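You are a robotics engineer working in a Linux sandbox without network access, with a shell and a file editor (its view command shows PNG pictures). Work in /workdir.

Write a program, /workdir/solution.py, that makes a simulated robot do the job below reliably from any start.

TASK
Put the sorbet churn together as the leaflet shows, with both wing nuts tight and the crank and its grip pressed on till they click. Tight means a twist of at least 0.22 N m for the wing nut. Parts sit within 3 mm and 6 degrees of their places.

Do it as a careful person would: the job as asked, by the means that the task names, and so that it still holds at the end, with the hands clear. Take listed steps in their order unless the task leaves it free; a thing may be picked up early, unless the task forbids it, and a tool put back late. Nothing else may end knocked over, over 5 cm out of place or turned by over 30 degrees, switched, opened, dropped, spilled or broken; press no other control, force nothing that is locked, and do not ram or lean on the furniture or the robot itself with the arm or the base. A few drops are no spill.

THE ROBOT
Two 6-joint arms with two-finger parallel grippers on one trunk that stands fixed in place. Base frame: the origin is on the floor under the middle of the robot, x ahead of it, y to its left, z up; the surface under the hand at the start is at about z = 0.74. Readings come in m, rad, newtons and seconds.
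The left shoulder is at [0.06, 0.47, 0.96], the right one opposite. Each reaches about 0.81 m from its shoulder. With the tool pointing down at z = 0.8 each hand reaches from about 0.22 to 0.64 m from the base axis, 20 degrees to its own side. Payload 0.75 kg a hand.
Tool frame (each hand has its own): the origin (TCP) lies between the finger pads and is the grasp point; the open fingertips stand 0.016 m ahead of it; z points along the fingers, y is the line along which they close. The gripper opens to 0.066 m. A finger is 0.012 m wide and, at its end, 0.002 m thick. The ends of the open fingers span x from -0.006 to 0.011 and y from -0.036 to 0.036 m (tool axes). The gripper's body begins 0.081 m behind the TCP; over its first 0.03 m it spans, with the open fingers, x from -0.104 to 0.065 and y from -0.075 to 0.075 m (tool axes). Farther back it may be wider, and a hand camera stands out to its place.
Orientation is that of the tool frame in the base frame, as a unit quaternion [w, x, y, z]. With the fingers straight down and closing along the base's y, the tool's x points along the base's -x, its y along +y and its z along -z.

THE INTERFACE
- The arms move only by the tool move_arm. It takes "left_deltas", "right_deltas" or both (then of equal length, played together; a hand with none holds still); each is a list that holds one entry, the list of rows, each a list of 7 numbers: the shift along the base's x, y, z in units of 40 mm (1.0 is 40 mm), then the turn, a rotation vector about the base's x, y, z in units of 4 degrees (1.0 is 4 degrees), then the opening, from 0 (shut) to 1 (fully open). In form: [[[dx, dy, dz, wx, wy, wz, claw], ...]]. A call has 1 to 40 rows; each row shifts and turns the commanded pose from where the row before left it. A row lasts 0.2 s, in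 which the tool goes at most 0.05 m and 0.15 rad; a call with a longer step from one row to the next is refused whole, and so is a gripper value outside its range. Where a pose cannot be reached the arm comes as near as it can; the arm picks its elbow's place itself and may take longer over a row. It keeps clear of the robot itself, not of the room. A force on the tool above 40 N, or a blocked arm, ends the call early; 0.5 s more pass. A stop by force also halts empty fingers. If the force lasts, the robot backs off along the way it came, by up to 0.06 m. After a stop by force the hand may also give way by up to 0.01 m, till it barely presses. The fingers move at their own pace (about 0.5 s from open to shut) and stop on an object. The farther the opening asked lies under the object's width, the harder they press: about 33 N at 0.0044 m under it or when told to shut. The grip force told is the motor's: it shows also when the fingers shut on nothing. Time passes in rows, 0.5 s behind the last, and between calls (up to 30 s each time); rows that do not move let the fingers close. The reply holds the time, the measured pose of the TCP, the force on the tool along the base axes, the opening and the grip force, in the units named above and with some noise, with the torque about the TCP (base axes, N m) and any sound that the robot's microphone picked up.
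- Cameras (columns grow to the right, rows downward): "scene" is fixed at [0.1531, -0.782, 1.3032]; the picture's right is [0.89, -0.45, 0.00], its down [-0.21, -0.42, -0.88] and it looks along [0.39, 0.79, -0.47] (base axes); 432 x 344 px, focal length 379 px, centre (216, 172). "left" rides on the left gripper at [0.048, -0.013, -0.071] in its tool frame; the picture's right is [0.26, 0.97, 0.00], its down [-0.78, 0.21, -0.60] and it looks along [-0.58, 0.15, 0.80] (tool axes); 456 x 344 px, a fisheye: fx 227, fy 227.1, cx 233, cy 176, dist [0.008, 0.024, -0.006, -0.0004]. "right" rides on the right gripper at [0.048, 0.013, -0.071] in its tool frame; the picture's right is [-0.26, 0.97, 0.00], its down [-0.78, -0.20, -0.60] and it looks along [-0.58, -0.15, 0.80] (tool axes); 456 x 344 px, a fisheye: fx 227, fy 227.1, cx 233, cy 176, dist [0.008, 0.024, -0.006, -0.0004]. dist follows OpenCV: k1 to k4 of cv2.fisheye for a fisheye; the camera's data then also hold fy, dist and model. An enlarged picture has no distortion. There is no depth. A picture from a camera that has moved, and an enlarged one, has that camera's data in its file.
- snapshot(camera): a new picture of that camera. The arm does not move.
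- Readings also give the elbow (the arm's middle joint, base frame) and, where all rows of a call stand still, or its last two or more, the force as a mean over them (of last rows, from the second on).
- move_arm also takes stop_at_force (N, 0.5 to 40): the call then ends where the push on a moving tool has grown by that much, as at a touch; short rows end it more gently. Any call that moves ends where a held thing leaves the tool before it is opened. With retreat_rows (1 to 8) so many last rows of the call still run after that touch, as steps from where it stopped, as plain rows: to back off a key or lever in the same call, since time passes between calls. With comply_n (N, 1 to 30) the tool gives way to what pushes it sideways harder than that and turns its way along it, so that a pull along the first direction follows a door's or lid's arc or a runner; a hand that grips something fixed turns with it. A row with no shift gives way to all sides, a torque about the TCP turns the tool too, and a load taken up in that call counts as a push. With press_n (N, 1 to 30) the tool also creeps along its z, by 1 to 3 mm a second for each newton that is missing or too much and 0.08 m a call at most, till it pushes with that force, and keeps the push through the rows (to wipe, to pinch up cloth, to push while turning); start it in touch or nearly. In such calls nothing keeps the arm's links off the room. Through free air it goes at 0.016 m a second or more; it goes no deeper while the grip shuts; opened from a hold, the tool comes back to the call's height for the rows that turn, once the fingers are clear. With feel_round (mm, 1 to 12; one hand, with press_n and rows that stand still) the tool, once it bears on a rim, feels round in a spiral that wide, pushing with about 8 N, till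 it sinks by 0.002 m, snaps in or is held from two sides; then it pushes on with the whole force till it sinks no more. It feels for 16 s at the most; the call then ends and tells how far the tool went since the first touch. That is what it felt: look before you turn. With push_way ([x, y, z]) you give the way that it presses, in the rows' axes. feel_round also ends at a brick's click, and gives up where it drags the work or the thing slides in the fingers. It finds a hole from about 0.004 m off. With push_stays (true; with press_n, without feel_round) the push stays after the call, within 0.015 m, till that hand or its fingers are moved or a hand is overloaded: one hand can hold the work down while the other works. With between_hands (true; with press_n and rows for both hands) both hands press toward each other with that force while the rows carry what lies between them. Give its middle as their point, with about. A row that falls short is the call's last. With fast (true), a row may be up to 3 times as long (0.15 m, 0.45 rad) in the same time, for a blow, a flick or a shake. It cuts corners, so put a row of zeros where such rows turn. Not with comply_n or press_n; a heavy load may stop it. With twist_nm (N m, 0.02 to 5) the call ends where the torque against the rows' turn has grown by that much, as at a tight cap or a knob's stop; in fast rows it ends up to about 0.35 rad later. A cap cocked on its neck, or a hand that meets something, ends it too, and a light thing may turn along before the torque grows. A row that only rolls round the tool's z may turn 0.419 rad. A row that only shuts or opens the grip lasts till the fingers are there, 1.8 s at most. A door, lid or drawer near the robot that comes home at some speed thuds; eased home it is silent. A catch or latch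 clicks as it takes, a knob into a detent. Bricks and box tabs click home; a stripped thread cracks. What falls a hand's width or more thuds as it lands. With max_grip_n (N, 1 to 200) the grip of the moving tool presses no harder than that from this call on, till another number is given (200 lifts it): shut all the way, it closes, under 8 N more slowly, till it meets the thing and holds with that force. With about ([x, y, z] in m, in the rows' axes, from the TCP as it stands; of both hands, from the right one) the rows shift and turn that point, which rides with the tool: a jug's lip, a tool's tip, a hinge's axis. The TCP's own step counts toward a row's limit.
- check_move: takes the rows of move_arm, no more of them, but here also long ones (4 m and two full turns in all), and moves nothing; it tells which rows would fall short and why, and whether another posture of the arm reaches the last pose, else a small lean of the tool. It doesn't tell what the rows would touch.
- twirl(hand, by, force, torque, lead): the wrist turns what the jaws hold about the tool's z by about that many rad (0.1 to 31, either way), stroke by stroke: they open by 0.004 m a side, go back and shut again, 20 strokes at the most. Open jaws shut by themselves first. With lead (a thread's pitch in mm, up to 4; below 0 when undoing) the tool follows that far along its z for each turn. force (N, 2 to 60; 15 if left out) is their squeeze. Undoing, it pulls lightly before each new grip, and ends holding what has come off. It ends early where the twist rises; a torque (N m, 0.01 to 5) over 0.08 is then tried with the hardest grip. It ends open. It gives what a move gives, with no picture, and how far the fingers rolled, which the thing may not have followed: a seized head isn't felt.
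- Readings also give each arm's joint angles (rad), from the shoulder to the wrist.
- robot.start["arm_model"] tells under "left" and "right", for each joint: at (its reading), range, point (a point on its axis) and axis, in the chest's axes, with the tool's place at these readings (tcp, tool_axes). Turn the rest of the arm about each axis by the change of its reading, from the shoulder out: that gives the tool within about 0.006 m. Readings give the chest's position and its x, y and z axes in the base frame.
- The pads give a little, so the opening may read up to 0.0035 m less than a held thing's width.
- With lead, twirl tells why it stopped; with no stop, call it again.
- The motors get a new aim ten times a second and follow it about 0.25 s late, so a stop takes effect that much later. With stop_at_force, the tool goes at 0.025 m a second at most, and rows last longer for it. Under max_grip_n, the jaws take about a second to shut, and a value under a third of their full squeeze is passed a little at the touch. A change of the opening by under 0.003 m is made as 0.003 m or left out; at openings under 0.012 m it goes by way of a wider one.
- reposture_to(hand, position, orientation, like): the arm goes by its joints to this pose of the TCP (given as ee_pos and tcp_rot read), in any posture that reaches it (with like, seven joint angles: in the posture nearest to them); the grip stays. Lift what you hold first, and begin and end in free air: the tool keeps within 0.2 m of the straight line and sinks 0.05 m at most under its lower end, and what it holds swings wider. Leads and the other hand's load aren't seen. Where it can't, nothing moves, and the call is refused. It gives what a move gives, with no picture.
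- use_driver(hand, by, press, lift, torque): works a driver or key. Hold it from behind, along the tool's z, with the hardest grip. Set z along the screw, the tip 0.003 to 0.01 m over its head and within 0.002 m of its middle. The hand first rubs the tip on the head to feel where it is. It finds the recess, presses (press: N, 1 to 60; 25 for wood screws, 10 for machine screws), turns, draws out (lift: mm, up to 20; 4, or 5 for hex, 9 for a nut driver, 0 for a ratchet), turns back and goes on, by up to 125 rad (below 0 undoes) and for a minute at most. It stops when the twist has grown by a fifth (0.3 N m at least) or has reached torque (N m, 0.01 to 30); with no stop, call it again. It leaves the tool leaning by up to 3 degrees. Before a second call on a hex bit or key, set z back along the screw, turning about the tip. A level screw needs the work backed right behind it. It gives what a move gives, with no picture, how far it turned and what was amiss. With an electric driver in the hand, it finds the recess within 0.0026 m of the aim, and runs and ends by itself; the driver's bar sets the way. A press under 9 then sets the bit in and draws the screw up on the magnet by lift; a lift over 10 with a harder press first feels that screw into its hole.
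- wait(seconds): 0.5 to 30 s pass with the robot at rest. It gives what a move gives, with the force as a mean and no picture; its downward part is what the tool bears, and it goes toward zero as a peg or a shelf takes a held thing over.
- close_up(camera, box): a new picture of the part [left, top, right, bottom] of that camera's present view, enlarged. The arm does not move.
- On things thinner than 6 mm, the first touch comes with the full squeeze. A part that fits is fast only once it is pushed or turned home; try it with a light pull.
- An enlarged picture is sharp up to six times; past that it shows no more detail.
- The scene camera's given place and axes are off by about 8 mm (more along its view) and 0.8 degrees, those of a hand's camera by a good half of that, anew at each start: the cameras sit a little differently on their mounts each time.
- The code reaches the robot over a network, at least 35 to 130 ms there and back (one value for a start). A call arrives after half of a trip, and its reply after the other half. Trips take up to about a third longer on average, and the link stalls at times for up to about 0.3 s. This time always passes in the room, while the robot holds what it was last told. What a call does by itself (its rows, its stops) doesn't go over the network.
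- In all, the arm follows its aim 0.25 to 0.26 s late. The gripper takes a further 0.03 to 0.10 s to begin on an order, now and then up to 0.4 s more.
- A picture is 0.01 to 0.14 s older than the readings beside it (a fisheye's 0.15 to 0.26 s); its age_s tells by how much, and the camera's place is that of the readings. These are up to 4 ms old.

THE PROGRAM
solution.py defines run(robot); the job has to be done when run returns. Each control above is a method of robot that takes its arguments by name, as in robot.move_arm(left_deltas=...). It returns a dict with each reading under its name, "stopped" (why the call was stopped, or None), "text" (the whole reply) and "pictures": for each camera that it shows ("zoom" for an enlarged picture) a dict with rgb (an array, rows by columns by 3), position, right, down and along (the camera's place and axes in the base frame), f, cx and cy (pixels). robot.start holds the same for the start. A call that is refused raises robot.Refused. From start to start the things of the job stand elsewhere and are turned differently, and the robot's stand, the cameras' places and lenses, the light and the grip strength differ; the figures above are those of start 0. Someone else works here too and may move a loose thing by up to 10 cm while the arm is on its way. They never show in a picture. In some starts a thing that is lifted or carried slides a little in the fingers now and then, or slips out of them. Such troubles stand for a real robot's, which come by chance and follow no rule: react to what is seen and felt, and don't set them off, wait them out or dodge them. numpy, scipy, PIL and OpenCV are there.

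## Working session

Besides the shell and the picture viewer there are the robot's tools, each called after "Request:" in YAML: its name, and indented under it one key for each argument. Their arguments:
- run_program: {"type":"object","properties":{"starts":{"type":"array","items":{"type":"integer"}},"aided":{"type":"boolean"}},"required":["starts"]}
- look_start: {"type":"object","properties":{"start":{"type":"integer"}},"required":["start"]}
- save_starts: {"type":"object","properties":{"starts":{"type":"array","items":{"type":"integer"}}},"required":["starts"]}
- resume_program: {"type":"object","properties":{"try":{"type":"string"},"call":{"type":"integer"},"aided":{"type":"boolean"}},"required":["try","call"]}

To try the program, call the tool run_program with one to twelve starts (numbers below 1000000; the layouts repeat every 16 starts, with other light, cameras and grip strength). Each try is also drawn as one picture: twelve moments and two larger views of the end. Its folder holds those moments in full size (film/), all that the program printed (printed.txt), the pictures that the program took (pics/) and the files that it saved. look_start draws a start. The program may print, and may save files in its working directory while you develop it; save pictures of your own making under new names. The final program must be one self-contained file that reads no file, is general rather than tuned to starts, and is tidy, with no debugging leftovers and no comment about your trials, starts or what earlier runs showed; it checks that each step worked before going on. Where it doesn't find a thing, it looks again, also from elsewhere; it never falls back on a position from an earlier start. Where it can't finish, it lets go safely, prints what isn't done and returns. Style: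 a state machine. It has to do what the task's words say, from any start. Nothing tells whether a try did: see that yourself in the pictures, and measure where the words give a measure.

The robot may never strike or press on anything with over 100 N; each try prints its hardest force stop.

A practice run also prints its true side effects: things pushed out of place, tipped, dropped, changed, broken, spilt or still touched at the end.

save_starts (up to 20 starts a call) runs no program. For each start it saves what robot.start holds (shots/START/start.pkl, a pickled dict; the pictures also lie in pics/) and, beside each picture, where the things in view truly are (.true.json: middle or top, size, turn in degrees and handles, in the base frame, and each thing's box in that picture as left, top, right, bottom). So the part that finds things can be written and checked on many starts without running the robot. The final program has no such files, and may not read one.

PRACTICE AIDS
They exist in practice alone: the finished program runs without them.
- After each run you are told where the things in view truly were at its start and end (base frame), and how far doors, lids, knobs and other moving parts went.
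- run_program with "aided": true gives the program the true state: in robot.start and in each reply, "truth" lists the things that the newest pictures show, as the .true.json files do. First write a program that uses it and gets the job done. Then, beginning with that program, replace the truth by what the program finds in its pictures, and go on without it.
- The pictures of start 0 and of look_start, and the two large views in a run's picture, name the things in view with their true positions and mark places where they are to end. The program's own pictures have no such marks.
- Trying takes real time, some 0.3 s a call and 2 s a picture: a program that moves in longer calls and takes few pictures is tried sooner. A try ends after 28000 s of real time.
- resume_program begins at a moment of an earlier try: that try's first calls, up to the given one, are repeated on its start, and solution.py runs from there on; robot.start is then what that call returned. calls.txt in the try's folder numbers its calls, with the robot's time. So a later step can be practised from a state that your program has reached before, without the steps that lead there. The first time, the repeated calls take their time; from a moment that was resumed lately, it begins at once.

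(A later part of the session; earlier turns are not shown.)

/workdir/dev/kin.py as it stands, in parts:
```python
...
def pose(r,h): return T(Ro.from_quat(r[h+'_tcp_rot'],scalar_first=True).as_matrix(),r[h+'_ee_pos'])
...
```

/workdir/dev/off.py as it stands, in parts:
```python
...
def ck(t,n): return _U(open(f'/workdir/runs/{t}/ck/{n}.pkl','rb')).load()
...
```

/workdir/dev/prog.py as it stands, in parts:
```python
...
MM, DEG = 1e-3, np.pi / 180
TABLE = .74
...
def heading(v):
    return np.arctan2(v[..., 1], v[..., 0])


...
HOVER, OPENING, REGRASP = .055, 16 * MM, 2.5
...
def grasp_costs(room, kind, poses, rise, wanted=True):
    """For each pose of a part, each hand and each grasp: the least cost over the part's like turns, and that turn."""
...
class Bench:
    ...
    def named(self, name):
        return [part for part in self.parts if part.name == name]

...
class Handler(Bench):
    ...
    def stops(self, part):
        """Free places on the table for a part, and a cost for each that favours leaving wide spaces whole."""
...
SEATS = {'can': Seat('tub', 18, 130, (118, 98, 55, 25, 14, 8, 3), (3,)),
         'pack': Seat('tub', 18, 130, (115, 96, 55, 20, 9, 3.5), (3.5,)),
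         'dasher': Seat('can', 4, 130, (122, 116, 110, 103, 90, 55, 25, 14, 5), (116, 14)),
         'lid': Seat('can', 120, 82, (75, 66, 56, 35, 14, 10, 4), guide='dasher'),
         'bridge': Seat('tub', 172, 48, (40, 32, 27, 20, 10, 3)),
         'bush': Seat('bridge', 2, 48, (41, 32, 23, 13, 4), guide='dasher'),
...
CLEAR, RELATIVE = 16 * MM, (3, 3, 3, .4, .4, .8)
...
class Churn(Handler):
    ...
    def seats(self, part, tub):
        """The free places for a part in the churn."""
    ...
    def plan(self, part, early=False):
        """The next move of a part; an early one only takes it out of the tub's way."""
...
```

View /workdir/runs/051_start76/film.png

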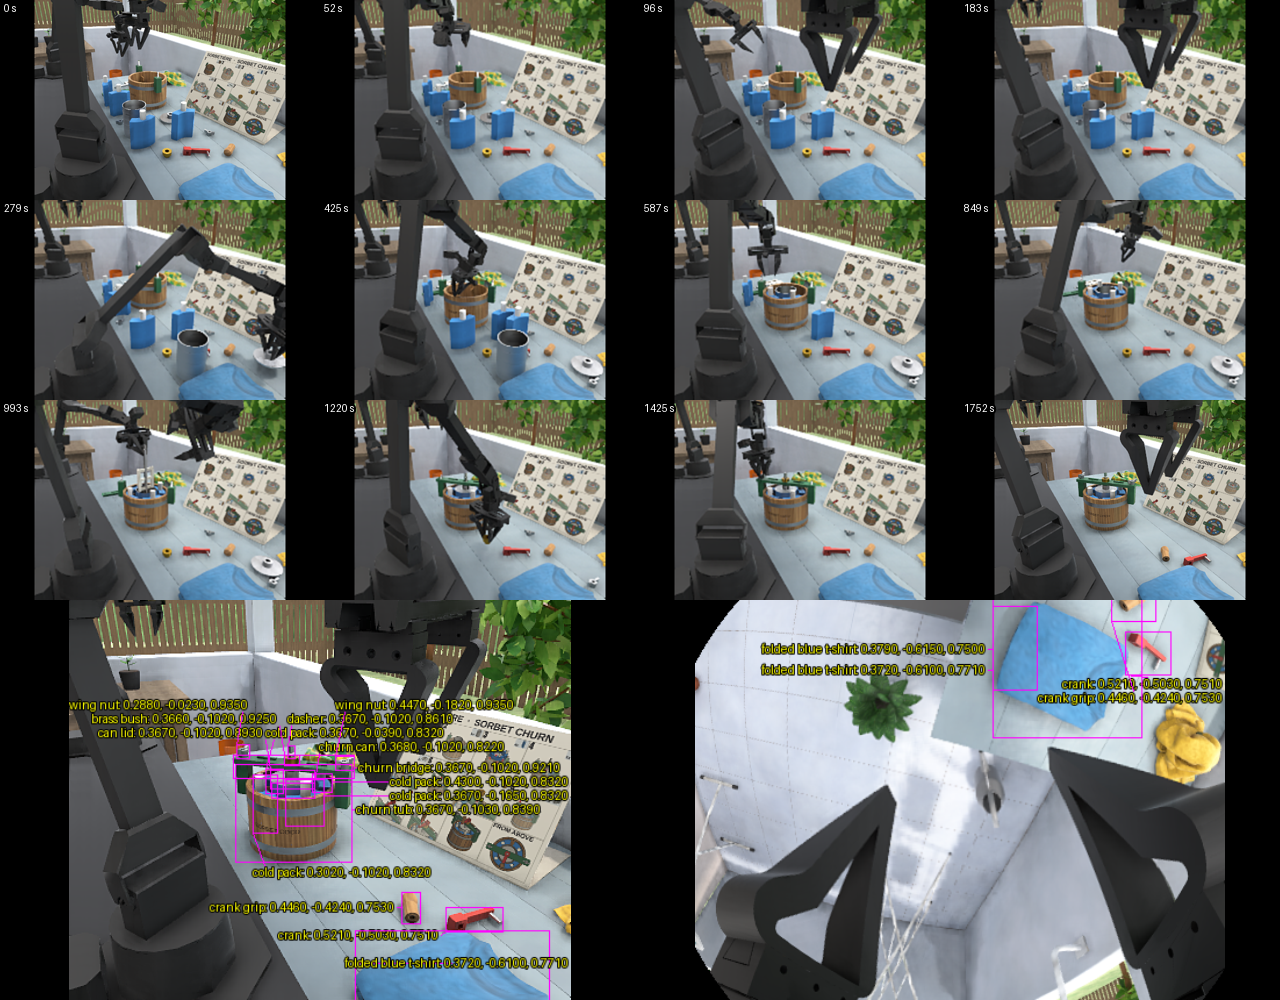

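```bash
cd /workdir; cat src/e_plan.py; cat dev/off.py
```

```text
# ---------------------------------------------------------------------------------------------------- planning

HOVER, OPENING, REGRASP = .055, 16 * MM, 2.5


def lattice(xs, ys, zs, step):
    """Points on the faces of a box (mm)."""
    axes = [np.linspace(a, b, int((b - a) / step) + 2) for a, b in (xs, ys, zs)]
    points = np.array(list(itertools.product(*axes)))
    return points[((points == points.min(0)) | (points == points.max(0))).any(1)] * MM


def thinned(points, step):
    return points[np.unique(np.floor(points / step), axis=0, return_index=True)[1]]


def spread_out(points, count, first=0):
    """The numbers of some points that lie far from each other."""
    chosen = [first]
    while len(chosen) < min(count, len(points)):
        chosen.append(int(norm(points[:, None] - points[chosen]).min(1).argmax()))
    return chosen


FINGER_POINTS = np.r_[thinned(FINGER.points, .012), [(x * MM, y * MM, .016) for x in both(5.5) for y in (1, 3)]]
BODY_POINTS = np.concatenate([lattice(both(22), both(75), (-105, -78), 22), lattice((38, 65), both(24), (-90, -64), 25),
                              lattice((-104, -40), both(28), (-150, -84), 30), lattice(both(40), both(36), (-235, -120), 38)])
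FOREARM_POINTS = lattice(both(30), both(30), (60, 280), 60)


def hand_points(gap):
    side = FINGER_POINTS + (0, gap / 2, 0)
    return np.concatenate([side, side * (1, -1, 1), BODY_POINTS])


class Part:
    """A part and where it is. It is fast once it is screwed or clicked on, and fitted once its step is done."""

    def __init__(self, name, pose=None):
        self.name, self.kind, self.shape = name, KINDS[name], SHAPES[name]
        self.fast, self.fitted, self.failed, self.tries, self.shifts = False, False, [], 0, 0
        self.put(pose)

    def put(self, pose):
        self.pose = pose
        if pose is not None:
            self.skin = np.r_[self.shape.from_above(pose, 3 * MM)[0], move(pose, self.shape.points)]

    @property
    def middle(self):
        return move(self.pose, self.shape.middle)

    @property
    def has_fallen(self):
        """Whether it is a pack that lies on its side. That is hung from its cap and stood up before anything else."""
        return self.name == 'pack' and self.pose[2, 2] < .5

    @property
    def hangs(self):
        """Whether it is left to swing upright in the fingers when it is lifted."""
        return self.kind.swings or self.has_fallen


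class Room:
    """What a hand has to keep clear of: what stands on the table, the robot and, if it is shared, the other arm."""
    STEP, LOW, CELLS = 4 * MM, np.array([-.2, -1.]), (320, 500)
    MARGINS = ((1, 2 * MM), (2, 8 * MM), (4, 22 * MM))
    PLACES = LOW + STEP * (np.moveaxis(np.indices(CELLS), 0, -1) + .5)

    def __init__(self, arms, ground, skins=(), shared=False):
        self.arms, self.heights, self.shared = arms, ground.copy(), shared
        for skin in skins:
            np.maximum.at(self.heights.reshape(-1), self.cell(skin), skin[:, 2])
        self.grown = np.array([cv2.dilate(self.heights, cv2.getStructuringElement(cv2.MORPH_ELLIPSE, (2 * n + 1,) * 2))
                               + over for n, over in self.MARGINS]).reshape(len(self.MARGINS), -1)

    @classmethod
    def cell(cls, points):
        i, j = (np.clip(((points[..., k] - cls.LOW[k]) / cls.STEP).astype(int), 0, cls.CELLS[k] - 1) for k in range(2))
        return i * cls.CELLS[1] + j

    def over(self, points, margin):
        return points[..., 2] - self.grown[margin, self.cell(points)]

    def spare(self, hand, q):
        """How much room the robot's own check, which goes by the readings, leaves the hand."""
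        return from_body(hand, q - self.arms[hand].calibration.errors[:6])

    def clear(self, hand, q, points, margin):
        """Whether the arm, with points that ride on its tool, is clear at each of the joint angles."""
        upper, fore, tool = links(hand, q)
        margin = np.broadcast_to(margin, len(q))[:, None]
        clear = np.ones(len(q), bool)
        for some in (points[::7], points):
            for k in np.array_split(np.flatnonzero(clear), len(q) // 1000 + 1):
                clear[k] = self.over(move(tool[k], some), margin[k]).min(1) > -2 * MM
        k = np.flatnonzero(clear)
        arm, own = move(fore[k], FOREARM_POINTS), move(tool[k], points[::5])
        clear[k] = (self.over(arm, 2).min(1) > 0) & (self.spare(hand, q[k]) > (7 + 4 * margin[k, 0]) * MM)
        for height in (.1, .17, .24):
            clear[k] &= norm(own - move(upper[k], (0, 0, height))[:, None]).min(1) > .065
        for other in self.arms.values():
            for centre, radius in self.balls(other) if self.shared and other.hand != hand else ():
                clear[k] &= norm(np.concatenate([own, arm[:, ::3]], 1) - centre).min(1) > radius + .025
        return clear

    @staticmethod
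    def balls(arm):
        _, fore, tool = links(arm.hand, arm.q)
        return [(move(link, np.array(point) * MM), radius * MM) for link, point, radius in (
            (tool, (0, 0, -25), 55), (tool, (0, 0, -95), 85), (tool, (-70, 0, -115), 55), (tool, (0, 0, -190), 65),
            (fore, (0, 0, 220), 55), (fore, (0, 0, 140), 55), (fore, (0, 0, 60), 55), (fore, (0, 0, 0), 65))]

    def cost(self, hand, tools, gap, rise, spare=.03):
        """How awkward each tool pose is to come to from behind and from `rise` over it; infinite if it is not."""
        q, high, behind = (inverse(hand, poses) for poses in (tools, raised(tools, rise), backed(tools, min(rise, HOVER))))
        k = np.flatnonzero(within(np.array([q, high, behind]), spare).all(0)
                           & (np.maximum(abs(q - high), abs(q - behind)).max(1) < 1.2))
        k = k[self.clear(hand, q[k], hand_points(gap), 0)]
        k = k[self.clear(hand, behind[k], hand_points(gap), 1)]
        cost = np.full(len(q), np.inf)
        q, least = q[k], np.min([q[k], high[k], behind[k]], 0)
        stretch = np.maximum(1.08 - least[:, 2], 0)
        cost[k] = ((slant(-tools[k, :3, 2]) / .6) ** 2 + 20 * stretch ** 2 + 40 * np.maximum(stretch - .2, 0) ** 2
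                   + 8 * np.maximum(.6 - least[:, 4], 0) ** 2 + 20 * np.maximum(q[:, 1] - 1.1, 0)
                   + 120 * np.maximum(.022 - self.spare(hand, q), 0)
                   + .1 * q[:, 3] ** 2 + .03 * q[:, 5] ** 2 + 2. * ~self.clear(hand, q, hand_points(gap + 8 * MM), 0))
        return cost

    def route(self, hand, start, goal, points, rng):
        """Joint angles from start to goal that keep clear, by way of raised postures if need be; or None."""
        ends = forward(hand, np.array([start, goal]))

        def leg(a, b):
            return np.linspace(a, b, int(abs(b - a).max() / .025) + 2)

        def free(a, b):
            q = leg(a, b)
            corners = move(forward(hand, q), points[::40])
            away = np.min([norm(corners - move(end, points[::40])).max(1) for end in ends], 0)
            q, away = q[away > .012], away[away > .012]
            return not len(q) or self.clear(hand, q, points, np.digitize(away, (.035, .08))).all()

        def vias(q):
            lifts = np.outer(np.arange(0, 1, .12), (0, -1, .2, 0, .6, 0))
            ups = inverse(hand, raised(forward(hand, q), np.arange(.04, .25, .04)))
            loose = np.abs(rng.normal(0, .6, (25, 1))) * lifts[5] + rng.normal(0, .2, (25, 6))
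            tried = np.clip(np.r_[q + lifts, ups[within(ups)], q + loose], np.minimum(Q_LOW, q), np.maximum(Q_HIGH, q))
            return [via for via in tried if free(q, via)]

        if free(start, goal):
            return leg(start, goal)
        ways = sorted(((start, a, b, goal) for a, b in itertools.product(vias(start), vias(goal))),
                      key=lambda way: norm(np.diff(way, axis=0) * (1, 1, .8, .4, .5, .2)).sum())
        for way in ways[:400]:
            if free(way[1], way[2]):
                return np.concatenate([leg(a, b) for a, b in zip(way, way[1:])])
        return None

    def vantages(self, arm, target, distance, direction, cone, rng, count=4000):
        """Joint angles from which the camera sees the target over its fingers, and how far each strays from the wish."""
        towards = unit(direction + cone * rng.normal(0, .6, (count, 3)))
        length = distance * np.exp(rng.normal(0, .15, count))
        sight = turn('x', .07 * SIDE[arm.hand]) @ turn('y', -.3)
        tools = (frame(p=target + towards * length[:, None]) @ turn('z', heading(towards)) @ turn('y', slant(towards)) @ DOWN
                 @ turn('z', rng.uniform(-np.pi, np.pi, count)) @ inv(sight) @ shift(*-arm.calibration.mount[:3, 3]))
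        q = inverse(arm.hand, tools)
        ray = target + towards[:, None] * np.arange(.03, distance * .7, .008)[:, None]
        k = np.flatnonzero(within(q, .1) & (abs(q[:, 3]) < 1.5) & (q[:, 4] > .3))
        k = k[self.clear(arm.hand, q[k], hand_points(OPEN), 2)]
        if len(k) < 10 and cone < 1:
            return self.vantages(arm, target, 1.1 * distance, direction, 1.5 * cone, rng)
        if not len(k):
            raise Trouble(f'the {arm.hand} camera has no place to look from')
        blocked = (ray[k, :, 2] < self.heights.flat[self.cell(ray[k])]).any(1)
        return q[k], (norm(towards[k] - unit(direction)) / cone) ** 2 + (np.log(length[k] / distance) / .25) ** 2 + 6 * blocked


Move = collections.namedtuple('Move', 'cost part hand grasp width pose is_goal')


def grasp_costs(room, kind, poses, rise, wanted=True):
    """For each pose of a part, each hand and each grasp: the least cost over the part's like turns, and that turn."""
    costs = np.full((len(poses), len(HANDS), len(kind.grasps), len(kind.alike)), np.inf)
    wanted = np.broadcast_to(wanted, costs.shape[1:3])
    for (h, hand), width in itertools.product(enumerate(HANDS), np.unique(kind.widths)):
        g = np.flatnonzero(wanted[h] & (kind.widths == width))
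        for k in np.array_split(np.arange(len(poses)), len(poses) * len(g) * len(kind.alike) // 20000 + 1):
            tools = poses[k, None, None] @ kind.alike @ kind.grasps[g, None]
            level = (abs(tools[..., 2, 1]) < .25) & (tools[..., 2, 2] < -.3)
            cost = np.full(level.shape, np.inf)
            cost[level] = room.cost(hand, tools[level], width + OPENING, rise)
            costs[k[:, None], h, g] = cost + 2 * REGRASP * kind.poor[g, None]
    return costs.min(-1), costs.argmin(-1)


def cheapest_move(part, lift, goals, rise, stops, rooms, must_stop):
    """The first of the moves that bring a part to one of its goals, by way of stops on the table if need be.

    The rooms are those round the part, the stops and the goals.
    """
    kind, (room, stop_room, goal_room) = part.kind, rooms
    take, take_turn = (a[0] for a in grasp_costs(room, kind, part.pose[None], lift))
    for hand, tool in part.failed:
        near = norm(offset(tool, part.pose @ kind.alike[take_turn] @ kind.grasps) * (30, 30, 30, 2, 2, 2)) < 1
        take[HANDS.index(hand)] += 2 * near[HANDS.index(hand)]
    if part.has_fallen:
        h, g = np.unravel_index(take.argmin(), take.shape)
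        return Move(take.min() + REGRASP, part, HANDS[h], kind.grasps[g], kind.widths[g], part.pose, False)
    ends, turns = grasp_costs(goal_room, kind, goals, rise, kind.fitting)
    if kind.swings:
        ends[:] = ends.min(-1, keepdims=True)
    direct, poses, first = ends.min(0), goals, ends + (np.inf if must_stop else 0)
    if (take + first).min() > 1.5 * REGRASP and np.isfinite(take).any() and not kind.swings:
        places, waste = stops()
        for wanted in (np.isfinite(take) | np.isfinite(direct), True):
            via, via_turns = grasp_costs(stop_room, kind, places, HOVER, wanted)
            onward = direct
            for _ in range(3):
                stopping = via + (REGRASP + waste + (via + onward).min((1, 2)))[:, None, None]
                onward = np.minimum(direct, stopping.min(0, initial=np.inf))
            if (take + stopping).min(initial=np.inf) < 4 * REGRASP:
                break
        poses, first, turns = np.r_[goals, places], np.r_[first, stopping], np.r_[turns, via_turns]
    total = take + first
    p, h, g = np.unravel_index(total.argmin(), total.shape)
    start_turn = kind.alike[take_turn[h, g]]
    return Move(total.min(), part, HANDS[h], start_turn @ kind.grasps[g], kind.widths[g],
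                poses[p] @ kind.alike[turns[p, h, g]] @ inv(start_turn), p < len(goals))
# offline: load checkpoints
import pickle,sys,os
exec(open('/workdir/dev/prog.py').read())
np.set_printoptions(precision=1, suppress=True, linewidth=200)
def fmt(v): return np.r_[v[:3]/MM,v[3:]/DEG]
class _U(pickle.Unpickler):
    def persistent_load(s,k): return None if k=='robot' else KINDS[k[1:]] if k[0]=='K' else SHAPES.get(k[1:],FINGER) if k[0]=='S' else globals()[k[1:]]
def ck(t,n): return _U(open(f'/workdir/runs/{t}/ck/{n}.pkl','rb')).load()
def top(chart):
    tot=0;w=1e-3
    for p,uv,we in chart.views(0): tot=tot+remap(p.rgb,uv)*we[...,None];w=w+we
    return (tot/w[...,None]).astype(np.uint8)
def dump(t,n):
    name,guess,cov,pose,ps,others,a,k=pickle.load(open(f'/workdir/runs/{t}/fits/{n:03d}.pkl','rb'))
    pics=[]
    for rgb,f,lens,centre,P,fing,*rest in ps:
        p=Picture(dict(rgb=rgb,f=f,dist=lens,cx=centre[0]+.5,cy=centre[1]+.5),1);p.pose=P
        p.fingers=[(BODY if i==4 else FINGER,m) for i,m in enumerate(fing)]
        if rest: p.slack=rest[0]
        pics.append(p)
    return name,guess,cov,pose,pics,[(SHAPES[n],m) for n,m in others]
def draw(pic,items,scale=1,others=()):
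    im=cv2.resize(pic.rgb,None,fx=scale,fy=scale,interpolation=cv2.INTER_CUBIC)
    for i,(s,M) in enumerate(items):
        for u in (pic.outline(s,M,[a for j,a in enumerate(items) if j!=i]+list(others),3000)[1]+.5)*scale-.5: cv2.circle(im,(int(u[0]*16),int(u[1]*16)),10,(255,0,255),-1,cv2.LINE_AA,4)
    return im
def sheet(ims,cols=3,f='/workdir/v/a.png'):
    h,w=max(i.shape[0] for i in ims),max(i.shape[1] for i in ims)
    ims=[cv2.copyMakeBorder(i,0,h-i.shape[0],0,w-i.shape[1],0) for i in ims];ims+=[ims[0]*0]*(-len(ims)%cols)
    cv2.imwrite(f,np.vstack([np.hstack(ims[i:i+cols]) for i in range(0,len(ims),cols)])[...,::-1])
_l0=Lost.__init__
Lost.__init__=lambda s,p,*a: Trouble.__init__(s,p) if isinstance(p,str) else _l0(s,p,*a)
```

```bash
cd /workdir; ls runs/051_start76/ck | sort -n | tail -8; cat > /tmp/a.py <<'E'
exec(open('/workdir/dev/off.py').read())
import time
for n in (1212,1233,1257):
    job=ck('051_start76',n);c=job.churn
    crank=c.named('crank')[0];kind=crank.kind
    print(n,job.state,crank.pose[:3,3]/MM,crank.pose[:3,2],heading(crank.pose[:,0])/DEG, c.named('grip')[0].middle/MM)
    room=c.room(crank)
    take,_=grasp_costs(room,kind,crank.pose[None],HOVER)
    take=take[0]
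    goals=c.seats(crank,c.tub.pose)
    ends,_=grasp_costs(room,kind,goals,SEATS['crank'].entry*MM+CLEAR,kind.fitting)
    print(' take',np.flatnonzero(np.isfinite(take[0])),take[0][np.isfinite(take[0])], 'left',np.isfinite(take[1]).sum())
    d=ends.min(0)
    print(' direct',np.flatnonzero(np.isfinite(d[0])),d[0][np.isfinite(d[0])],'left',np.isfinite(d[1]).sum())
    places,waste=c.stops(crank);print(' stops',len(places),np.unique((places[:,:2,3]/.02).round(),axis=0).tolist()[:50])
    t=time.time();m=c.plan(crank);print(' plan',m.cost,m.pose[:3,3]/MM,m.pose[:3,2],time.time()-t)
print(len(kind.grasps),kind.fitting.sum(),[r[:3,2] for r in kind.usual],[r[:3,2] for r in kind.rests])
r=c.room();im=np.dstack([np.clip((r.heights-TABLE)*900,0,255)]*3).astype(np.uint8);im[c.bare&(r.heights<TABLE+.001)]=(0,90,0)
cv2.imwrite('/workdir/v/a.png',cv2.resize(im[60:290,60:420][::-1,::-1],None,fx=3,fy=3,interpolation=0))
E
python3 /tmp/a.py; grep -n "'crank'" -A12 src/b_shapes.py | sed -n 1,80p
```

```text
1074.pkl
1091.pkl
1212.pkl
1223.pkl
1233.pkl
1246.pkl
1256.pkl
1257.pkl
1212 pick [ 403.  -378.9  752.8] [-0.4 -0.9  0. ] -23.281528008141574 [ 537.4 -445.4  751.9]
 take [ 38  39  40  41  42  43  44  45  46  47  48  49  50  51  52 136 137 138 139 140 141 142 143 144 145 146 147 148 149 150 151 152 153 154 155 156 157 158 159 160 161 162 163 164 167 168 169 170 171
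 172 173 174 175 176 177 178 179 180 181 182 183 184] [1.8 1.4 1.1 0.8 0.6 0.4 0.2 0.1 0.1 0.  0.1 0.1 0.3 0.5 0.7 0.2 0.1 0.1 0.2 0.2 0.4 0.5 0.7 1.  1.3 1.6 2.  1.  0.8 0.5 0.3 0.2 0.1 0.  0.  0.1 0.4 0.7 1.1 1.4 1.5 1.7 1.9 2.3 1.5 1.3 1.3 1.1 0.8
 0.5 0.3 0.2 0.2 0.3 0.4 0.6 0.8 1.  1.3 1.6 2.  2.4] left 0
 direct [ 0  1  2  3  4  5  6  7  8  9 10 11 12 13 14 15 16 17 18 19 20 21 22 23 24 25 26 27 28 29 30 31 32 33 34 35 36 37] [1.2 0.9 0.7 0.5 0.3 0.2 0.  0.  0.1 0.1 0.2 0.4 0.6 0.9 1.2 1.5 1.9 2.3 2.8 1.2 0.9 0.7 0.5 0.3 0.2 0.  0.  0.1 0.1 0.2 0.4 0.6 0.9 1.2 1.5 1.9 2.3 2.8] left 16
 stops 1840 [[10.0, -13.0], [10.0, -12.0], [10.0, -10.0], [10.0, -9.0], [10.0, -6.0], [10.0, -5.0], [10.0, -2.0], [10.0, 1.0], [10.0, 4.0], [10.0, 5.0], [10.0, 10.0], [10.0, 11.0], [10.0, 14.0], [11.0, -15.0], [11.0, -13.0], [11.0, -12.0], [11.0, -9.0], [11.0, -7.0], [11.0, -5.0], [11.0, -4.0], [11.0, -1.0], [11.0, -0.0], [11.0, 1.0], [11.0, 3.0], [11.0, 4.0], [11.0, 10.0], [11.0, 11.0], [11.0, 12.0], [11.0, 13.0], [11.0, 14.0], [11.0, 15.0], [12.0, -16.0], [12.0, -15.0], [12.0, -13.0], [12.0, -12.0], [12.0, -11.0], [12.0, -9.0], [12.0, -8.0], [12.0, -7.0], [12.0, -5.0], [12.0, -4.0], [12.0, -2.0], [12.0, -1.0], [12.0, -0.0], [12.0, 1.0], [12.0, 3.0], [12.0, 4.0], [12.0, 8.0], [12.0, 10.0], [12.0, 11.0]]
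 plan 9.256020015218299 [ 487.7 -484.5  752.8] [ 0. -1.  0.] 12.05007791519165
1233 pick [ 492.1 -481.2  745.5] [-0. -1. -0.] -0.884123629373642 [ 537.4 -445.4  751.9]
 take [] [] left 0
 direct [ 0  1  2  3  4  5  6  7  8  9 10 11 12 13 14 15 16 17 18 19 20 21 22 23 24 25 26 27 28 29 30 31 32 33 34 35 36 37] [1.2 0.9 0.7 0.5 0.3 0.2 0.  0.  0.1 0.1 0.2 0.4 0.6 0.9 1.2 1.5 1.9 2.3 2.8 1.2 0.9 0.7 0.5 0.3 0.2 0.  0.  0.1 0.1 0.2 0.4 0.6 0.9 1.2 1.5 1.9 2.3 2.8] left 16
 stops 1741 [[10.0, -13.0], [10.0, -12.0], [10.0, -10.0], [10.0, -9.0], [10.0, -6.0], [10.0, -5.0], [10.0, -2.0], [10.0, 1.0], [10.0, 4.0], [10.0, 5.0], [10.0, 10.0], [10.0, 11.0], [10.0, 14.0], [11.0, -15.0], [11.0, -13.0], [11.0, -12.0], [11.0, -9.0], [11.0, -7.0], [11.0, -5.0], [11.0, -4.0], [11.0, -1.0], [11.0, -0.0], [11.0, 1.0], [11.0, 3.0], [11.0, 4.0], [11.0, 10.0], [11.0, 11.0], [11.0, 12.0], [11.0, 13.0], [11.0, 14.0], [11.0, 15.0], [12.0, -16.0], [12.0, -15.0], [12.0, -13.0], [12.0, -12.0], [12.0, -11.0], [12.0, -9.0], [12.0, -8.0], [12.0, -7.0], [12.0, -5.0], [12.0, -4.0], [12.0, -2.0], [12.0, -1.0], [12.0, 0.0], [12.0, 1.0], [12.0, 3.0], [12.0, 4.0], [12.0, 8.0], [12.0, 10.0], [12.0, 11.0]]
 plan inf [ 370.3 -101.1  942.7] [ 0. -0.  1.] 0.06096196174621582
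1257 finish [ 492.1 -481.2  745.5] [-0. -1. -0.] -0.884123629373642 [ 449.4 -422.4  750. ]
 take [] [] left 0
 direct [ 0  1  2  3  4  5  6  7  8  9 10 11 12 13 14 15 16 17 18 19 20 21 22 23 24 25 26 27 28 29 30 31 32 33 34 35 36 37] [1.2 0.9 0.7 0.5 0.3 0.2 0.  0.  0.1 0.1 0.2 0.4 0.6 0.9 1.2 1.5 1.9 2.3 2.8 1.2 0.9 0.7 0.5 0.3 0.2 0.  0.  0.1 0.1 0.2 0.4 0.6 0.9 1.2 1.5 1.9 2.3 2.8] left 16
 stops 1705 [[10.0, -13.0], [10.0, -12.0], [10.0, -10.0], [10.0, -9.0], [10.0, -6.0], [10.0, -5.0], [10.0, -2.0], [10.0, 1.0], [10.0, 4.0], [10.0, 5.0], [10.0, 10.0], [10.0, 11.0], [10.0, 14.0], [11.0, -15.0], [11.0, -13.0], [11.0, -12.0], [11.0, -9.0], [11.0, -7.0], [11.0, -5.0], [11.0, -4.0], [11.0, -1.0], [11.0, 0.0], [11.0, 1.0], [11.0, 3.0], [11.0, 4.0], [11.0, 10.0], [11.0, 11.0], [11.0, 12.0], [11.0, 13.0], [11.0, 14.0], [11.0, 15.0], [12.0, -16.0], [12.0, -15.0], [12.0, -13.0], [12.0, -12.0], [12.0, -11.0], [12.0, -9.0], [12.0, -8.0], [12.0, -7.0], [12.0, -5.0], [12.0, -4.0], [12.0, -2.0], [12.0, -1.0], [12.0, -0.0], [12.0, 1.0], [12.0, 3.0], [12.0, 4.0], [12.0, 8.0], [12.0, 10.0], [12.0, 11.0]]
 plan inf [ 370.3 -101.1  942.7] [ 0. -0.  1.] 0.03187918663024902
224 38 [array([0., 0., 1.]), array([0., 1., 0.]), array([ 0., -1.,  0.])] [array([0., 0., 1.]), array([0., 1., 0.]), array([ 0., -1.,  0.]), array([ 0.,  0., -1.])]
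199:    'crank': Shape([('red', box(both(12.8), both(12.8), (0, 16.5)), box(both(5), both(5), (0, 16.5))),
200-                    ('red', box((12.8, 81.5), both(7.8), (0, 8.3))), ('metal', rod(3.85, 8.3, 35, PIN / MM))]),
201-}
202-
203-
204-def finger_shape():
205-    tip, neck, base, root = ([(x, y, z) for x in xs for y in ys] for xs, ys, z in (
206-        ((-5.2, 6), (1, 3.2), 17), ((-20, 21), (6.5, 22), -38), ((-28, 33), (8, 25), -53), ((-24, 26), (8, 25), -80)))
207-    return Shape([('dark', hull(tip + neck)), ('dark', hull(neck + base + root))], 7 * MM)
208-
209-
210-FINGER, OPEN = finger_shape(), .066
211-BODY = Shape([('dark', box(both(22), both(75), (-105, -78))), ('dark', box((38, 65), both(24), (-90, -64))),
--
277:    Kind('crank', 1, [FOOT, (0, 1, 0), (0, -1, 0)], [HEAD], pinches((0, 0, 8), 26, (0, 180), LEANS, 11),
278-         pinches((PIN / MM, 0, 25), 8, (90, 270), range(-135, 136, 5), 10)
279-         + [(shift(z=8.2 * MM) @ turn('x', a * np.pi / 2) @ turn('z', b) @ grasp, width) for a in both(1) for b in (0, np.pi)
280-            for grasp, width in pinches((0, 0, 0), 16.5, (0,), LEANS, 9)]),
281-    Kind('grip', 8, [(1, 0, -.05)], [FOOT], pinches((0, 0, 24), 22.5, (0,), range(-90, 91, 5), 9),
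282-         [(shift(z=27.5 * MM) @ turn('x', np.pi / 2) @ turn('z', a) @ grasp, width) for a in (0, np.pi)
283-          for grasp, width in pinches((0, 0, 0), 55, (0,), range(-20, 25, 5), 11)],
284-         [(shift(z=20 * MM) @ turn('x', np.pi / 2) @ grasp, width)
285-          for grasp, width in pinches((0, 0, 0), 23.5, (70, 110, 250, 290), LEANS[-7:], 9)]))}
```

View /workdir/v/a.png

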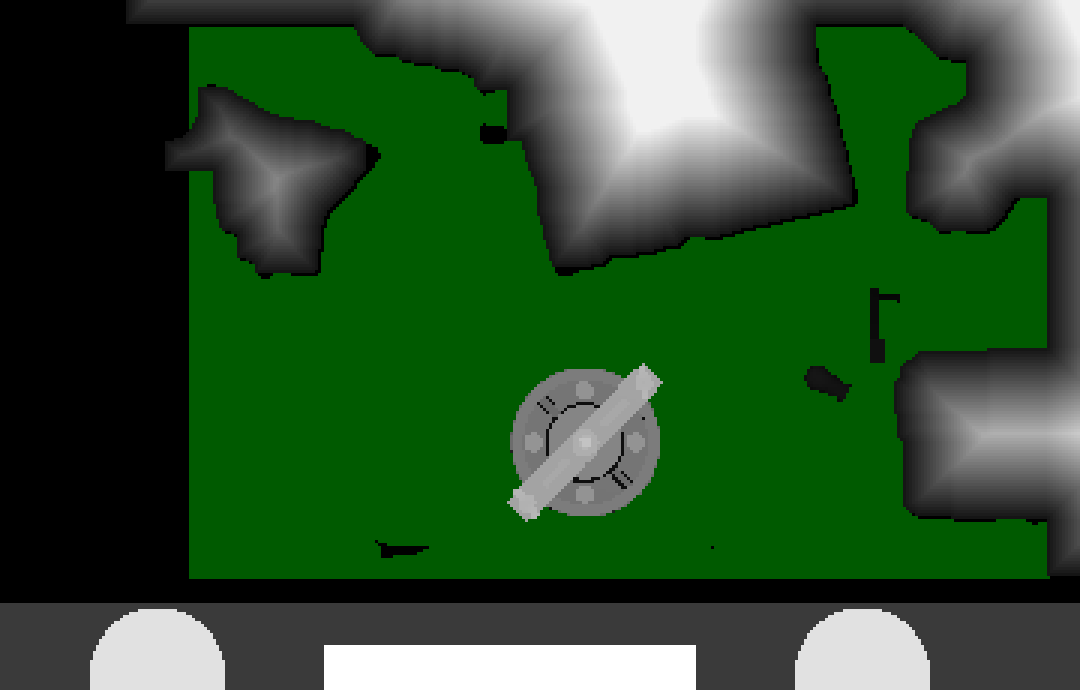

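```bash
cd /workdir; sed -n 2312,2392p runs/051_start76/log.txt | grep -v "^     miss" | cut -c1-250
```

```text
== pick crank right cost9.3 lean0/0 [ 403.  -378.9]->[ 487.7 -484.5] #1212 cpu220
#1213 t1684 move r  n18 d[  93.2 -245.6 -273.3] p[ 392.7 -389.7  820.8] F[1.2, 0.3, 4.6] T0.14 q0.68 gap32.0 ['stops so far: 4, the hardest at 40 N']
#1214 t1685 wait r {'seconds': 0.5} n1 d[0 0 0] p[ 392.4 -389.8  820.5] F[2.4, 1.3, 4.3] T0.13 q0.68 gap32.0 ['stops so far: 4, the hardest at 40 N']
  fit778 #1215 crank q0.51 d[ 0.7  1.4 -7.   0.6  1.2 -0. ] sd[0.2 0.1 0.8 0.3 0.4 0.1] at[ 403.6 -377.5  745.8] y-23.3
#1216 t1686 move r  n2 d[  5.3   2.3 -28.7] p[ 397.7 -388.3  791.8] F[2.9, 0.5, 4.4] T0.05 q0.69 gap32.0 ['stops so far: 4, the hardest at 40 N']
#1217 t1687 move r  n2 d[  0.3   0.7 -16.9] p[ 397.9 -387.   775.3] F[0.8, 0.9, 4.4] T0.11 q0.69 gap32.0 ['stops so far: 4, the hardest at 40 N']
#1218 t1688 move r  n1 d[  0.2  -0.8 -11.5] p[ 398.3 -387.3  764.2] F[2.2, 0.5, 4.1] T0.06 q0.67 gap32.0 ['stops so far: 4, the hardest at 40 N']
#1219 t1688 move r  n1 d[-0.1 -0.2 -7.4] p[ 398.  -387.2  757.1] F[1.8, 1.0, 4.8] T0.09 q0.67 gap32.0 ['stops so far: 4, the hardest at 40 N']
#1220 t1690 move r  n1 d[0. 0. 0.] p[ 398.6 -387.4  756.8] F[2.7, 0.3, 7.1] T0.05 q0.67 gap17.2 ['stops so far: 4, the hardest at 40 N']
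#1221 t1691 move r  n6 d[ 4.9  1.5 63.3] p[ 396.  -387.5  808.7] F[-0.2, -0.3, -9.5] T-0.1 q0.68 gap17.2 ['stops so far: 4, the hardest at 40 N']
#1222 t1692 wait r {'seconds': 0.5} n1 d[0 0 0] p[ 396.3 -387.5  809.2] F[0.0, 0.5, -9.0] T-0.07 q0.68 gap17.2 ['stops so far: 4, the hardest at 40 N']
  fit779 #1223 crank q0.48 d[ 0.7 -0.1  4.2 -0.1  2.  -0.6] sd[0.2 0.1 0.4 0.3 0.2 0.1] at[ 402.2 -377.8  801.9] y-23.7
== set_down #1223 cpu220
#1224 t1695 move r  n7 d[  84.2 -108.7   -3.1] p[ 482.7 -494.1  811.9] F[-10.6, 1.7, 0.4] T0.05 q-0.03 gap17.2 ['stops so far: 4, the hardest at 40 N']
#1225 t1696 wait r {'seconds': 0.5} n1 d[0 0 0] p[ 482.8 -494.1  812. ] F[-7.6, 1.3, 1.5] T0.03 q-0.03 gap17.2 ['stops so far: 4, the hardest at 40 N']
  fit780 #1226 crank q0.48 d[-0.5 -0.2  0.2  0.1  0.2  0.2] sd[0.2 0.1 0.3 0.3 0.2 0.1] at[ 486.  -483.8  805.3] y-0.2
#1227 t1697 move r  n2 d[ -1.    0.1 -29.3] p[ 484.  -494.5  785.6] F[-1.9, -0.1, 3.2] T-0.11 q-0.04 gap17.2 ['stops so far: 4, the hardest at 40 N']
#1228 t1698 move r  n2 d[  0.3  -0.5 -19.2] p[ 485.7 -495.2  766.4] F[1.7, -0.5, 3.8] T-0.06 q-0.03 gap17.2 ['stops so far: 4, the hardest at 40 N']
#1229 t1699 move r  n1 d[ -1.2   0.  -10. ] p[ 486.6 -493.3  758. ] F[3.4, 1.1, 4.6] T0.0 q-0.03 gap17.2 ['stops so far: 4, the hardest at 40 N']
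#1230 t1700 move r  n1 d[0. 0. 0.] p[ 485.9 -493.1  756.5] F[-2.5, 1.3, 2.5] T-0.03 q-0.03 gap32.4 ['stops so far: 4, the hardest at 40 N']
#1231 t1702 move r  n6 d[ 5.7 -0.3 66.7] p[ 484.1 -493.1  809.7] F[0.4, 0.6, -7.0] T-0.05 q-0.03 gap32.4 ['stops so far: 4, the hardest at 40 N']
#1232 t1703 wait r {'seconds': 0.5} n1 d[0 0 0] p[ 484.3 -493.1  810.1] F[0.4, 0.9, -7.5] T-0.09 q-0.03 gap32.4 ['stops so far: 4, the hardest at 40 N']
  fit781 #1233 crank q0.46 d[ 4.4  3.3 -7.3  0.1  1.7 -0.9] sd[0.3 0.1 0.8 0.3 0.4 0.1] at[ 492.1 -481.2  745.5] y-0.9
== choose #1233 cpu221
== pick grip right cost6.1 lean3/4 [ 561.4 -432.1]->[ 436.4 -445.6] #1233 cpu228
#1234 t1715 move r  n19 d[49.3 47.1 -1.5] p[ 537.1 -450.   817.9] F[-13.6, -0.9, 0.8] T-0.01 q-1.96 gap66.0 ['stops so far: 4, the hardest at 40 N']
#1235 t1716 wait r {'seconds': 0.5} n1 d[0 0 0] p[ 537.2 -450.   818. ] F[-12.9, -1.4, 0.6] T-0.01 q-1.96 gap66.0 ['stops so far: 4, the hardest at 40 N']
  fit782 #1236 grip q0.61 d[-1.1  0.8 -2.1  0.1 -0.2 -0.2] sd[0.2 0.2 0.4 0.5 0.4 0.3] at[ 560.3 -431.3  748.1] y-151.2
#1237 t1717 move r  n2 d[ -5.9   3.3 -21.4] p[ 534.  -446.9  799.4] F[3.4, -0.6, 2.5] T0.06 q-1.96 gap66.0 ['stops so far: 4, the hardest at 40 N']
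#1238 t1718 move r  n2 d[ -0.5  -0.4 -18.2] p[ 534.1 -446.7  781.8] F[2.8, -1.2, 5.3] T-0.08 q-1.96 gap66.0 ['stops so far: 4, the hardest at 40 N']
#1239 t1719 move r  n1 d[ -0.4  -0.6 -11.6] p[ 533.3 -446.7  770.7] F[3.0, 0.3, 5.1] T0.03 q-1.97 gap66.0 ['stops so far: 4, the hardest at 40 N']
#1240 t1720 move r  n1 d[ 3.5 -0.2 -5.8] p[ 531.7 -446.7  761.1] F[-11.0, -0.3, 4.7] T0.1 q-1.96 gap66.0 ['stops so far: 4, the hardest at 40 N']
#1241 t1721 move r  n1 d[ 4.4 -0.4  7.1] p[ 536.2 -446.4  763.6] F[-7.4, -0.1, -0.9] T-0.06 q-1.96 gap66.0 ['stops so far: 4, the hardest at 40 N']
#1242 t1721 move r  n1 d[-3.  -0.7  3.8] p[ 533.7 -447.4  762. ] F[14.8, 1.3, -6.5] T0.03 q-1.97 gap66.0 ['stops so far: 4, the hardest at 40 N']
#1243 t1723 move r  n1 d[0. 0. 0.] p[ 533.2 -447.5  761.7] F[16.1, 1.0, 0.8] T-0.07 q-1.97 gap54.4 ['stops so far: 4, the hardest at 40 N']
#1244 t1725 move r  n6 d[ 1.5  0.3 57.2] p[ 533.2 -447.6  815.4] F[0.9, 0.3, -7.4] T-0.05 q-1.97 gap54.4 ['stops so far: 4, the hardest at 40 N']
#1245 t1726 wait r {'seconds': 0.5} n1 d[0 0 0] p[ 533.4 -447.6  815.9] F[0.8, -0.6, -7.7] T-0.04 q-1.97 gap54.4 ['stops so far: 4, the hardest at 40 N']
  fit783 #1246 grip q0.64 d[ 0.8 -0.1  0.7 -1.4 -2.  -1.6] sd[0.1 0.2 0.3 2.6 1.3 0.4] at[ 560.5 -432.   802.3] y-112.3
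== set_down #1246 cpu229
#1247 t1732 move r  n28 d[-90.3  23.4  -0.6] p[ 447.6 -425.1  824. ] F[12.4, 0.1, -4.6] T-0.01 q0.70 gap54.4 ['stops so far: 4, the hardest at 40 N']
#1248 t1733 wait r {'seconds': 0.5} n1 d[0 0 0] p[ 447.4 -425.1  824. ] F[11.7, 0.7, -4.9] T-0.04 q0.70 gap54.4 ['stops so far: 4, the hardest at 40 N']
  fit784 #1249 grip q0.60 d[-0.   0.1 -0.4  0.1 -0.1  0.1] sd[0.2 0.1 0.3 1.6 2.4 0.5] at[ 437.5 -446.8  811.6] y82.2
#1250 t1735 move r  n5 d[ -4.3  -0.4 -42.5] p[ 446.4 -423.7  790.5] F[2.0, 1.4, 4.7] T0.1 q0.69 gap54.4 ['stops so far: 4, the hardest at 40 N']
#1251 t1736 move r  n2 d[  0.   -0.9 -18.4] p[ 446.1 -424.2  772.3] F[2.9, 0.3, 4.8] T0.08 q0.68 gap54.4 ['stops so far: 4, the hardest at 40 N']
#1252 t1737 move r  n1 d[ 4.3 -0.  -8.6] p[ 445.2 -424.5  762.2] F[-7.0, -0.9, 7.3] T0.05 q0.68 gap54.4 ['stops so far: 4, the hardest at 40 N']
#1253 t1738 move r  n1 d[0. 0. 0.] p[ 445.4 -424.8  761.4] F[-7.0, 0.1, 5.2] T-0.11 q0.68 gap66.0 ['stops so far: 4, the hardest at 40 N']
#1254 t1740 move r  n6 d[ 2.7  0.7 63.8] p[ 446.4 -424.6  815.1] F[-0.2, 0.5, -8.1] T-0.05 q0.68 gap66.0 ['stops so far: 4, the hardest at 40 N']
#1255 t1741 wait r {'seconds': 0.5} n1 d[0 0 0] p[ 446.6 -424.5  815.5] F[0.5, 0.2, -8.2] T-0.03 q0.68 gap66.0 ['stops so far: 4, the hardest at 40 N']
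  fit785 #1256 grip q0.57 d[-0.7 -0.5 -3.2 -0.4  0.2 -0.2] sd[0.2 0.1 0.4 0.4 0.5 0.3] at[ 435.6 -446.1  748.5] y59.8
== choose #1256 cpu229
  TROUBLE choose no hand can move the crank
== recover #1256 cpu229
#1257 t1743 move r  n6 d[-1.1  0.3 55.2] p[ 447.7 -424.2  869.9] F[1.3, -0.2, -7.4] T-0.04 q0.68 gap66.0 ['stops so far: 4, the hardest at 40 N']
== choose #1257 cpu229
  TROUBLE choose no hand can move the crank
== recover #1257 cpu229
== choose #1257 cpu229
  TROUBLE choose no hand can move the crank
== recover #1257 cpu229
== choose #1257 cpu229
```

```bash
cd /workdir; grep -n "class Fit" -A75 src/c_vision.py | cut -d- -f2- ; grep -n "def doubt" -A12 src/c_vision.py
```

```text
127:class Fit:
    """A shape's pose drawn onto the edges of pictures, from a guess with a covariance and from coarse to fine.

    Each picture may see the shape a little apart from that pose, as far as its slack allows.
    """

    def __init__(self, shape, guess, covariance, pictures, others=(), coarse=3 * MM, fine=.25 * MM):
        self.pose, self.quality = guess, 0.
        prior = np.linalg.inv(block_diag(covariance, *[carried(p.slack, guess[:3, 3] - p.eye) for p in pictures]))
        apart, information = np.zeros((len(pictures), 6)), 0
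        shares = np.c_[np.ones(len(pictures)), np.eye(len(pictures))]
        for blur in np.geomspace(coarse, fine, 2 + int(np.log2(coarse / fine))):
            rows = [(np.kron(shares[k], J), *rest) for k, picture in enumerate(pictures)
                    for J, *rest in self.rows(picture, shape, nudged(self.pose, apart[k]), others, blur)]
            if not rows:
                self.quality = 0.
                break
            J, where, strength, sigma, noise = (np.concatenate(column) for column in zip(*rows))
            step, back = np.zeros(len(prior)), prior @ np.r_[offset(self.pose, guess), -apart.ravel()]
            for _ in range(5):
                near = strength * np.exp(-.5 * ((where - (J @ step)[:, None]) / sigma[:, None]) ** 2)
                total = near.sum(1) + 1e-12
                trust = total / (total + .3)
                weighted = J.T * trust / noise
                information = weighted @ J
                step = np.linalg.solve(information + prior, weighted @ ((near * where).sum(1) / total) + back)
            self.pose, self.quality = nudged(self.pose, step[:6]), trust.sum() / max(len(trust), 50)
            apart += step[6:].reshape(-1, 6)
        self.covariance = np.linalg.inv(information + prior)[:6, :6]

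    @staticmethod
    def rows(picture, shape, pose, others, blur):
        points, uv, normal, colour, edge = picture.outline(shape, pose, others)
        if len(points) < 8:
            return []
        scale = picture.f / norm(points - picture.eye)
        sigma = np.clip(blur * scale, .9, 30)
        slope = np.array([((picture.project(points + 1e-5 * e) - uv) * normal).sum(1) * 1e5 for e in np.eye(3)]).T
        noise = sigma ** 2 + np.minimum(np.bincount(edge)[edge], 30) * ((.12 * MM * scale) ** 2 + .02)
        return [(np.c_[slope, np.cross(points - pose[:3, 3], slope)],
                 *picture.peaks(uv, normal, colour, int(2.5 * np.median(sigma)) + 2), sigma, noise)]


# ------------------------------------------------------------------------------------------------------ search

class Chart:
    """Pictures laid out as top views of a piece of the table at any height, to slide templates over."""
    STEP, LEVEL, COARSE = 2 * MM, 6 * MM, 4

    def __init__(self, pictures, low, high):
        self.pictures, self.layers, self.looks = pictures, {}, {}
        self.low = np.array(low, float)
        self.cells = np.ceil((high - self.low) / self.STEP / self.COARSE).astype(int) * self.COARSE
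        axes = [self.low[k] + self.STEP * (np.arange(0, self.cells[k], self.COARSE) + (self.COARSE - 1) / 2) for k in range(2)]
        self.grid = np.stack(np.meshgrid(*axes, [TABLE], indexing='ij'), -1).reshape(len(axes[0]), -1, 3)

    def views(self, level):
        """Each picture with the pixels of the cells at a level, and how much it counts there."""
        points = self.grid + UP * level * self.LEVEL
        if level not in self.looks:
            self.looks[level] = [p.shows(points.reshape(-1, 3)).reshape(points.shape[:2]) for p in self.pictures]
        for picture, shown in zip(self.pictures, self.looks[level]):
            if shown.any():
                steep = np.maximum(unit(picture.eye - points)[..., 2], 0) ** 2
                weight = cv2.erode(np.float32(shown * steep), np.ones((2, 2)))
                yield picture, *(cv2.resize(np.float32(a), self.cells[::-1]) for a in (picture.project(points), weight))

    def layer(self, level, channel):
        """The pictures' mean at a level: of a colour, or of the edges (channels -1, -2: their doubled angle)."""
        if (level, channel) not in self.layers:
            channels = (channel,) if channel >= 0 else (-1, -2)
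            total, weights = np.zeros((len(channels), *self.cells), np.float32), np.full(self.cells, .05, np.float32)
            for picture, uv, weight in self.views(level):
                if channel >= 0:
                    total += weight * remap(np.float32(picture.colours[channel]), uv)
                else:
120:def doubt(pose, spread, about=None):
121-    """The covariance of a pose that may be off by spread (three mm, three degrees) in the axes of a frame."""
122-    about = frame(p=pose[:3, 3]) if about is None else about
123-    A = np.kron(np.eye(2), about[:3, :3]) * np.multiply(spread, [MM] * 3 + [DEG] * 3)
124-    return carried(A @ A.T, pose[:3, 3] - about[:3, 3])
125-
126-
127-class Fit:
128-    """A shape's pose drawn onto the edges of pictures, from a guess with a covariance and from coarse to fine.
129-
130-    Each picture may see the shape a little apart from that pose, as far as its slack allows.
131-    """
132-
```

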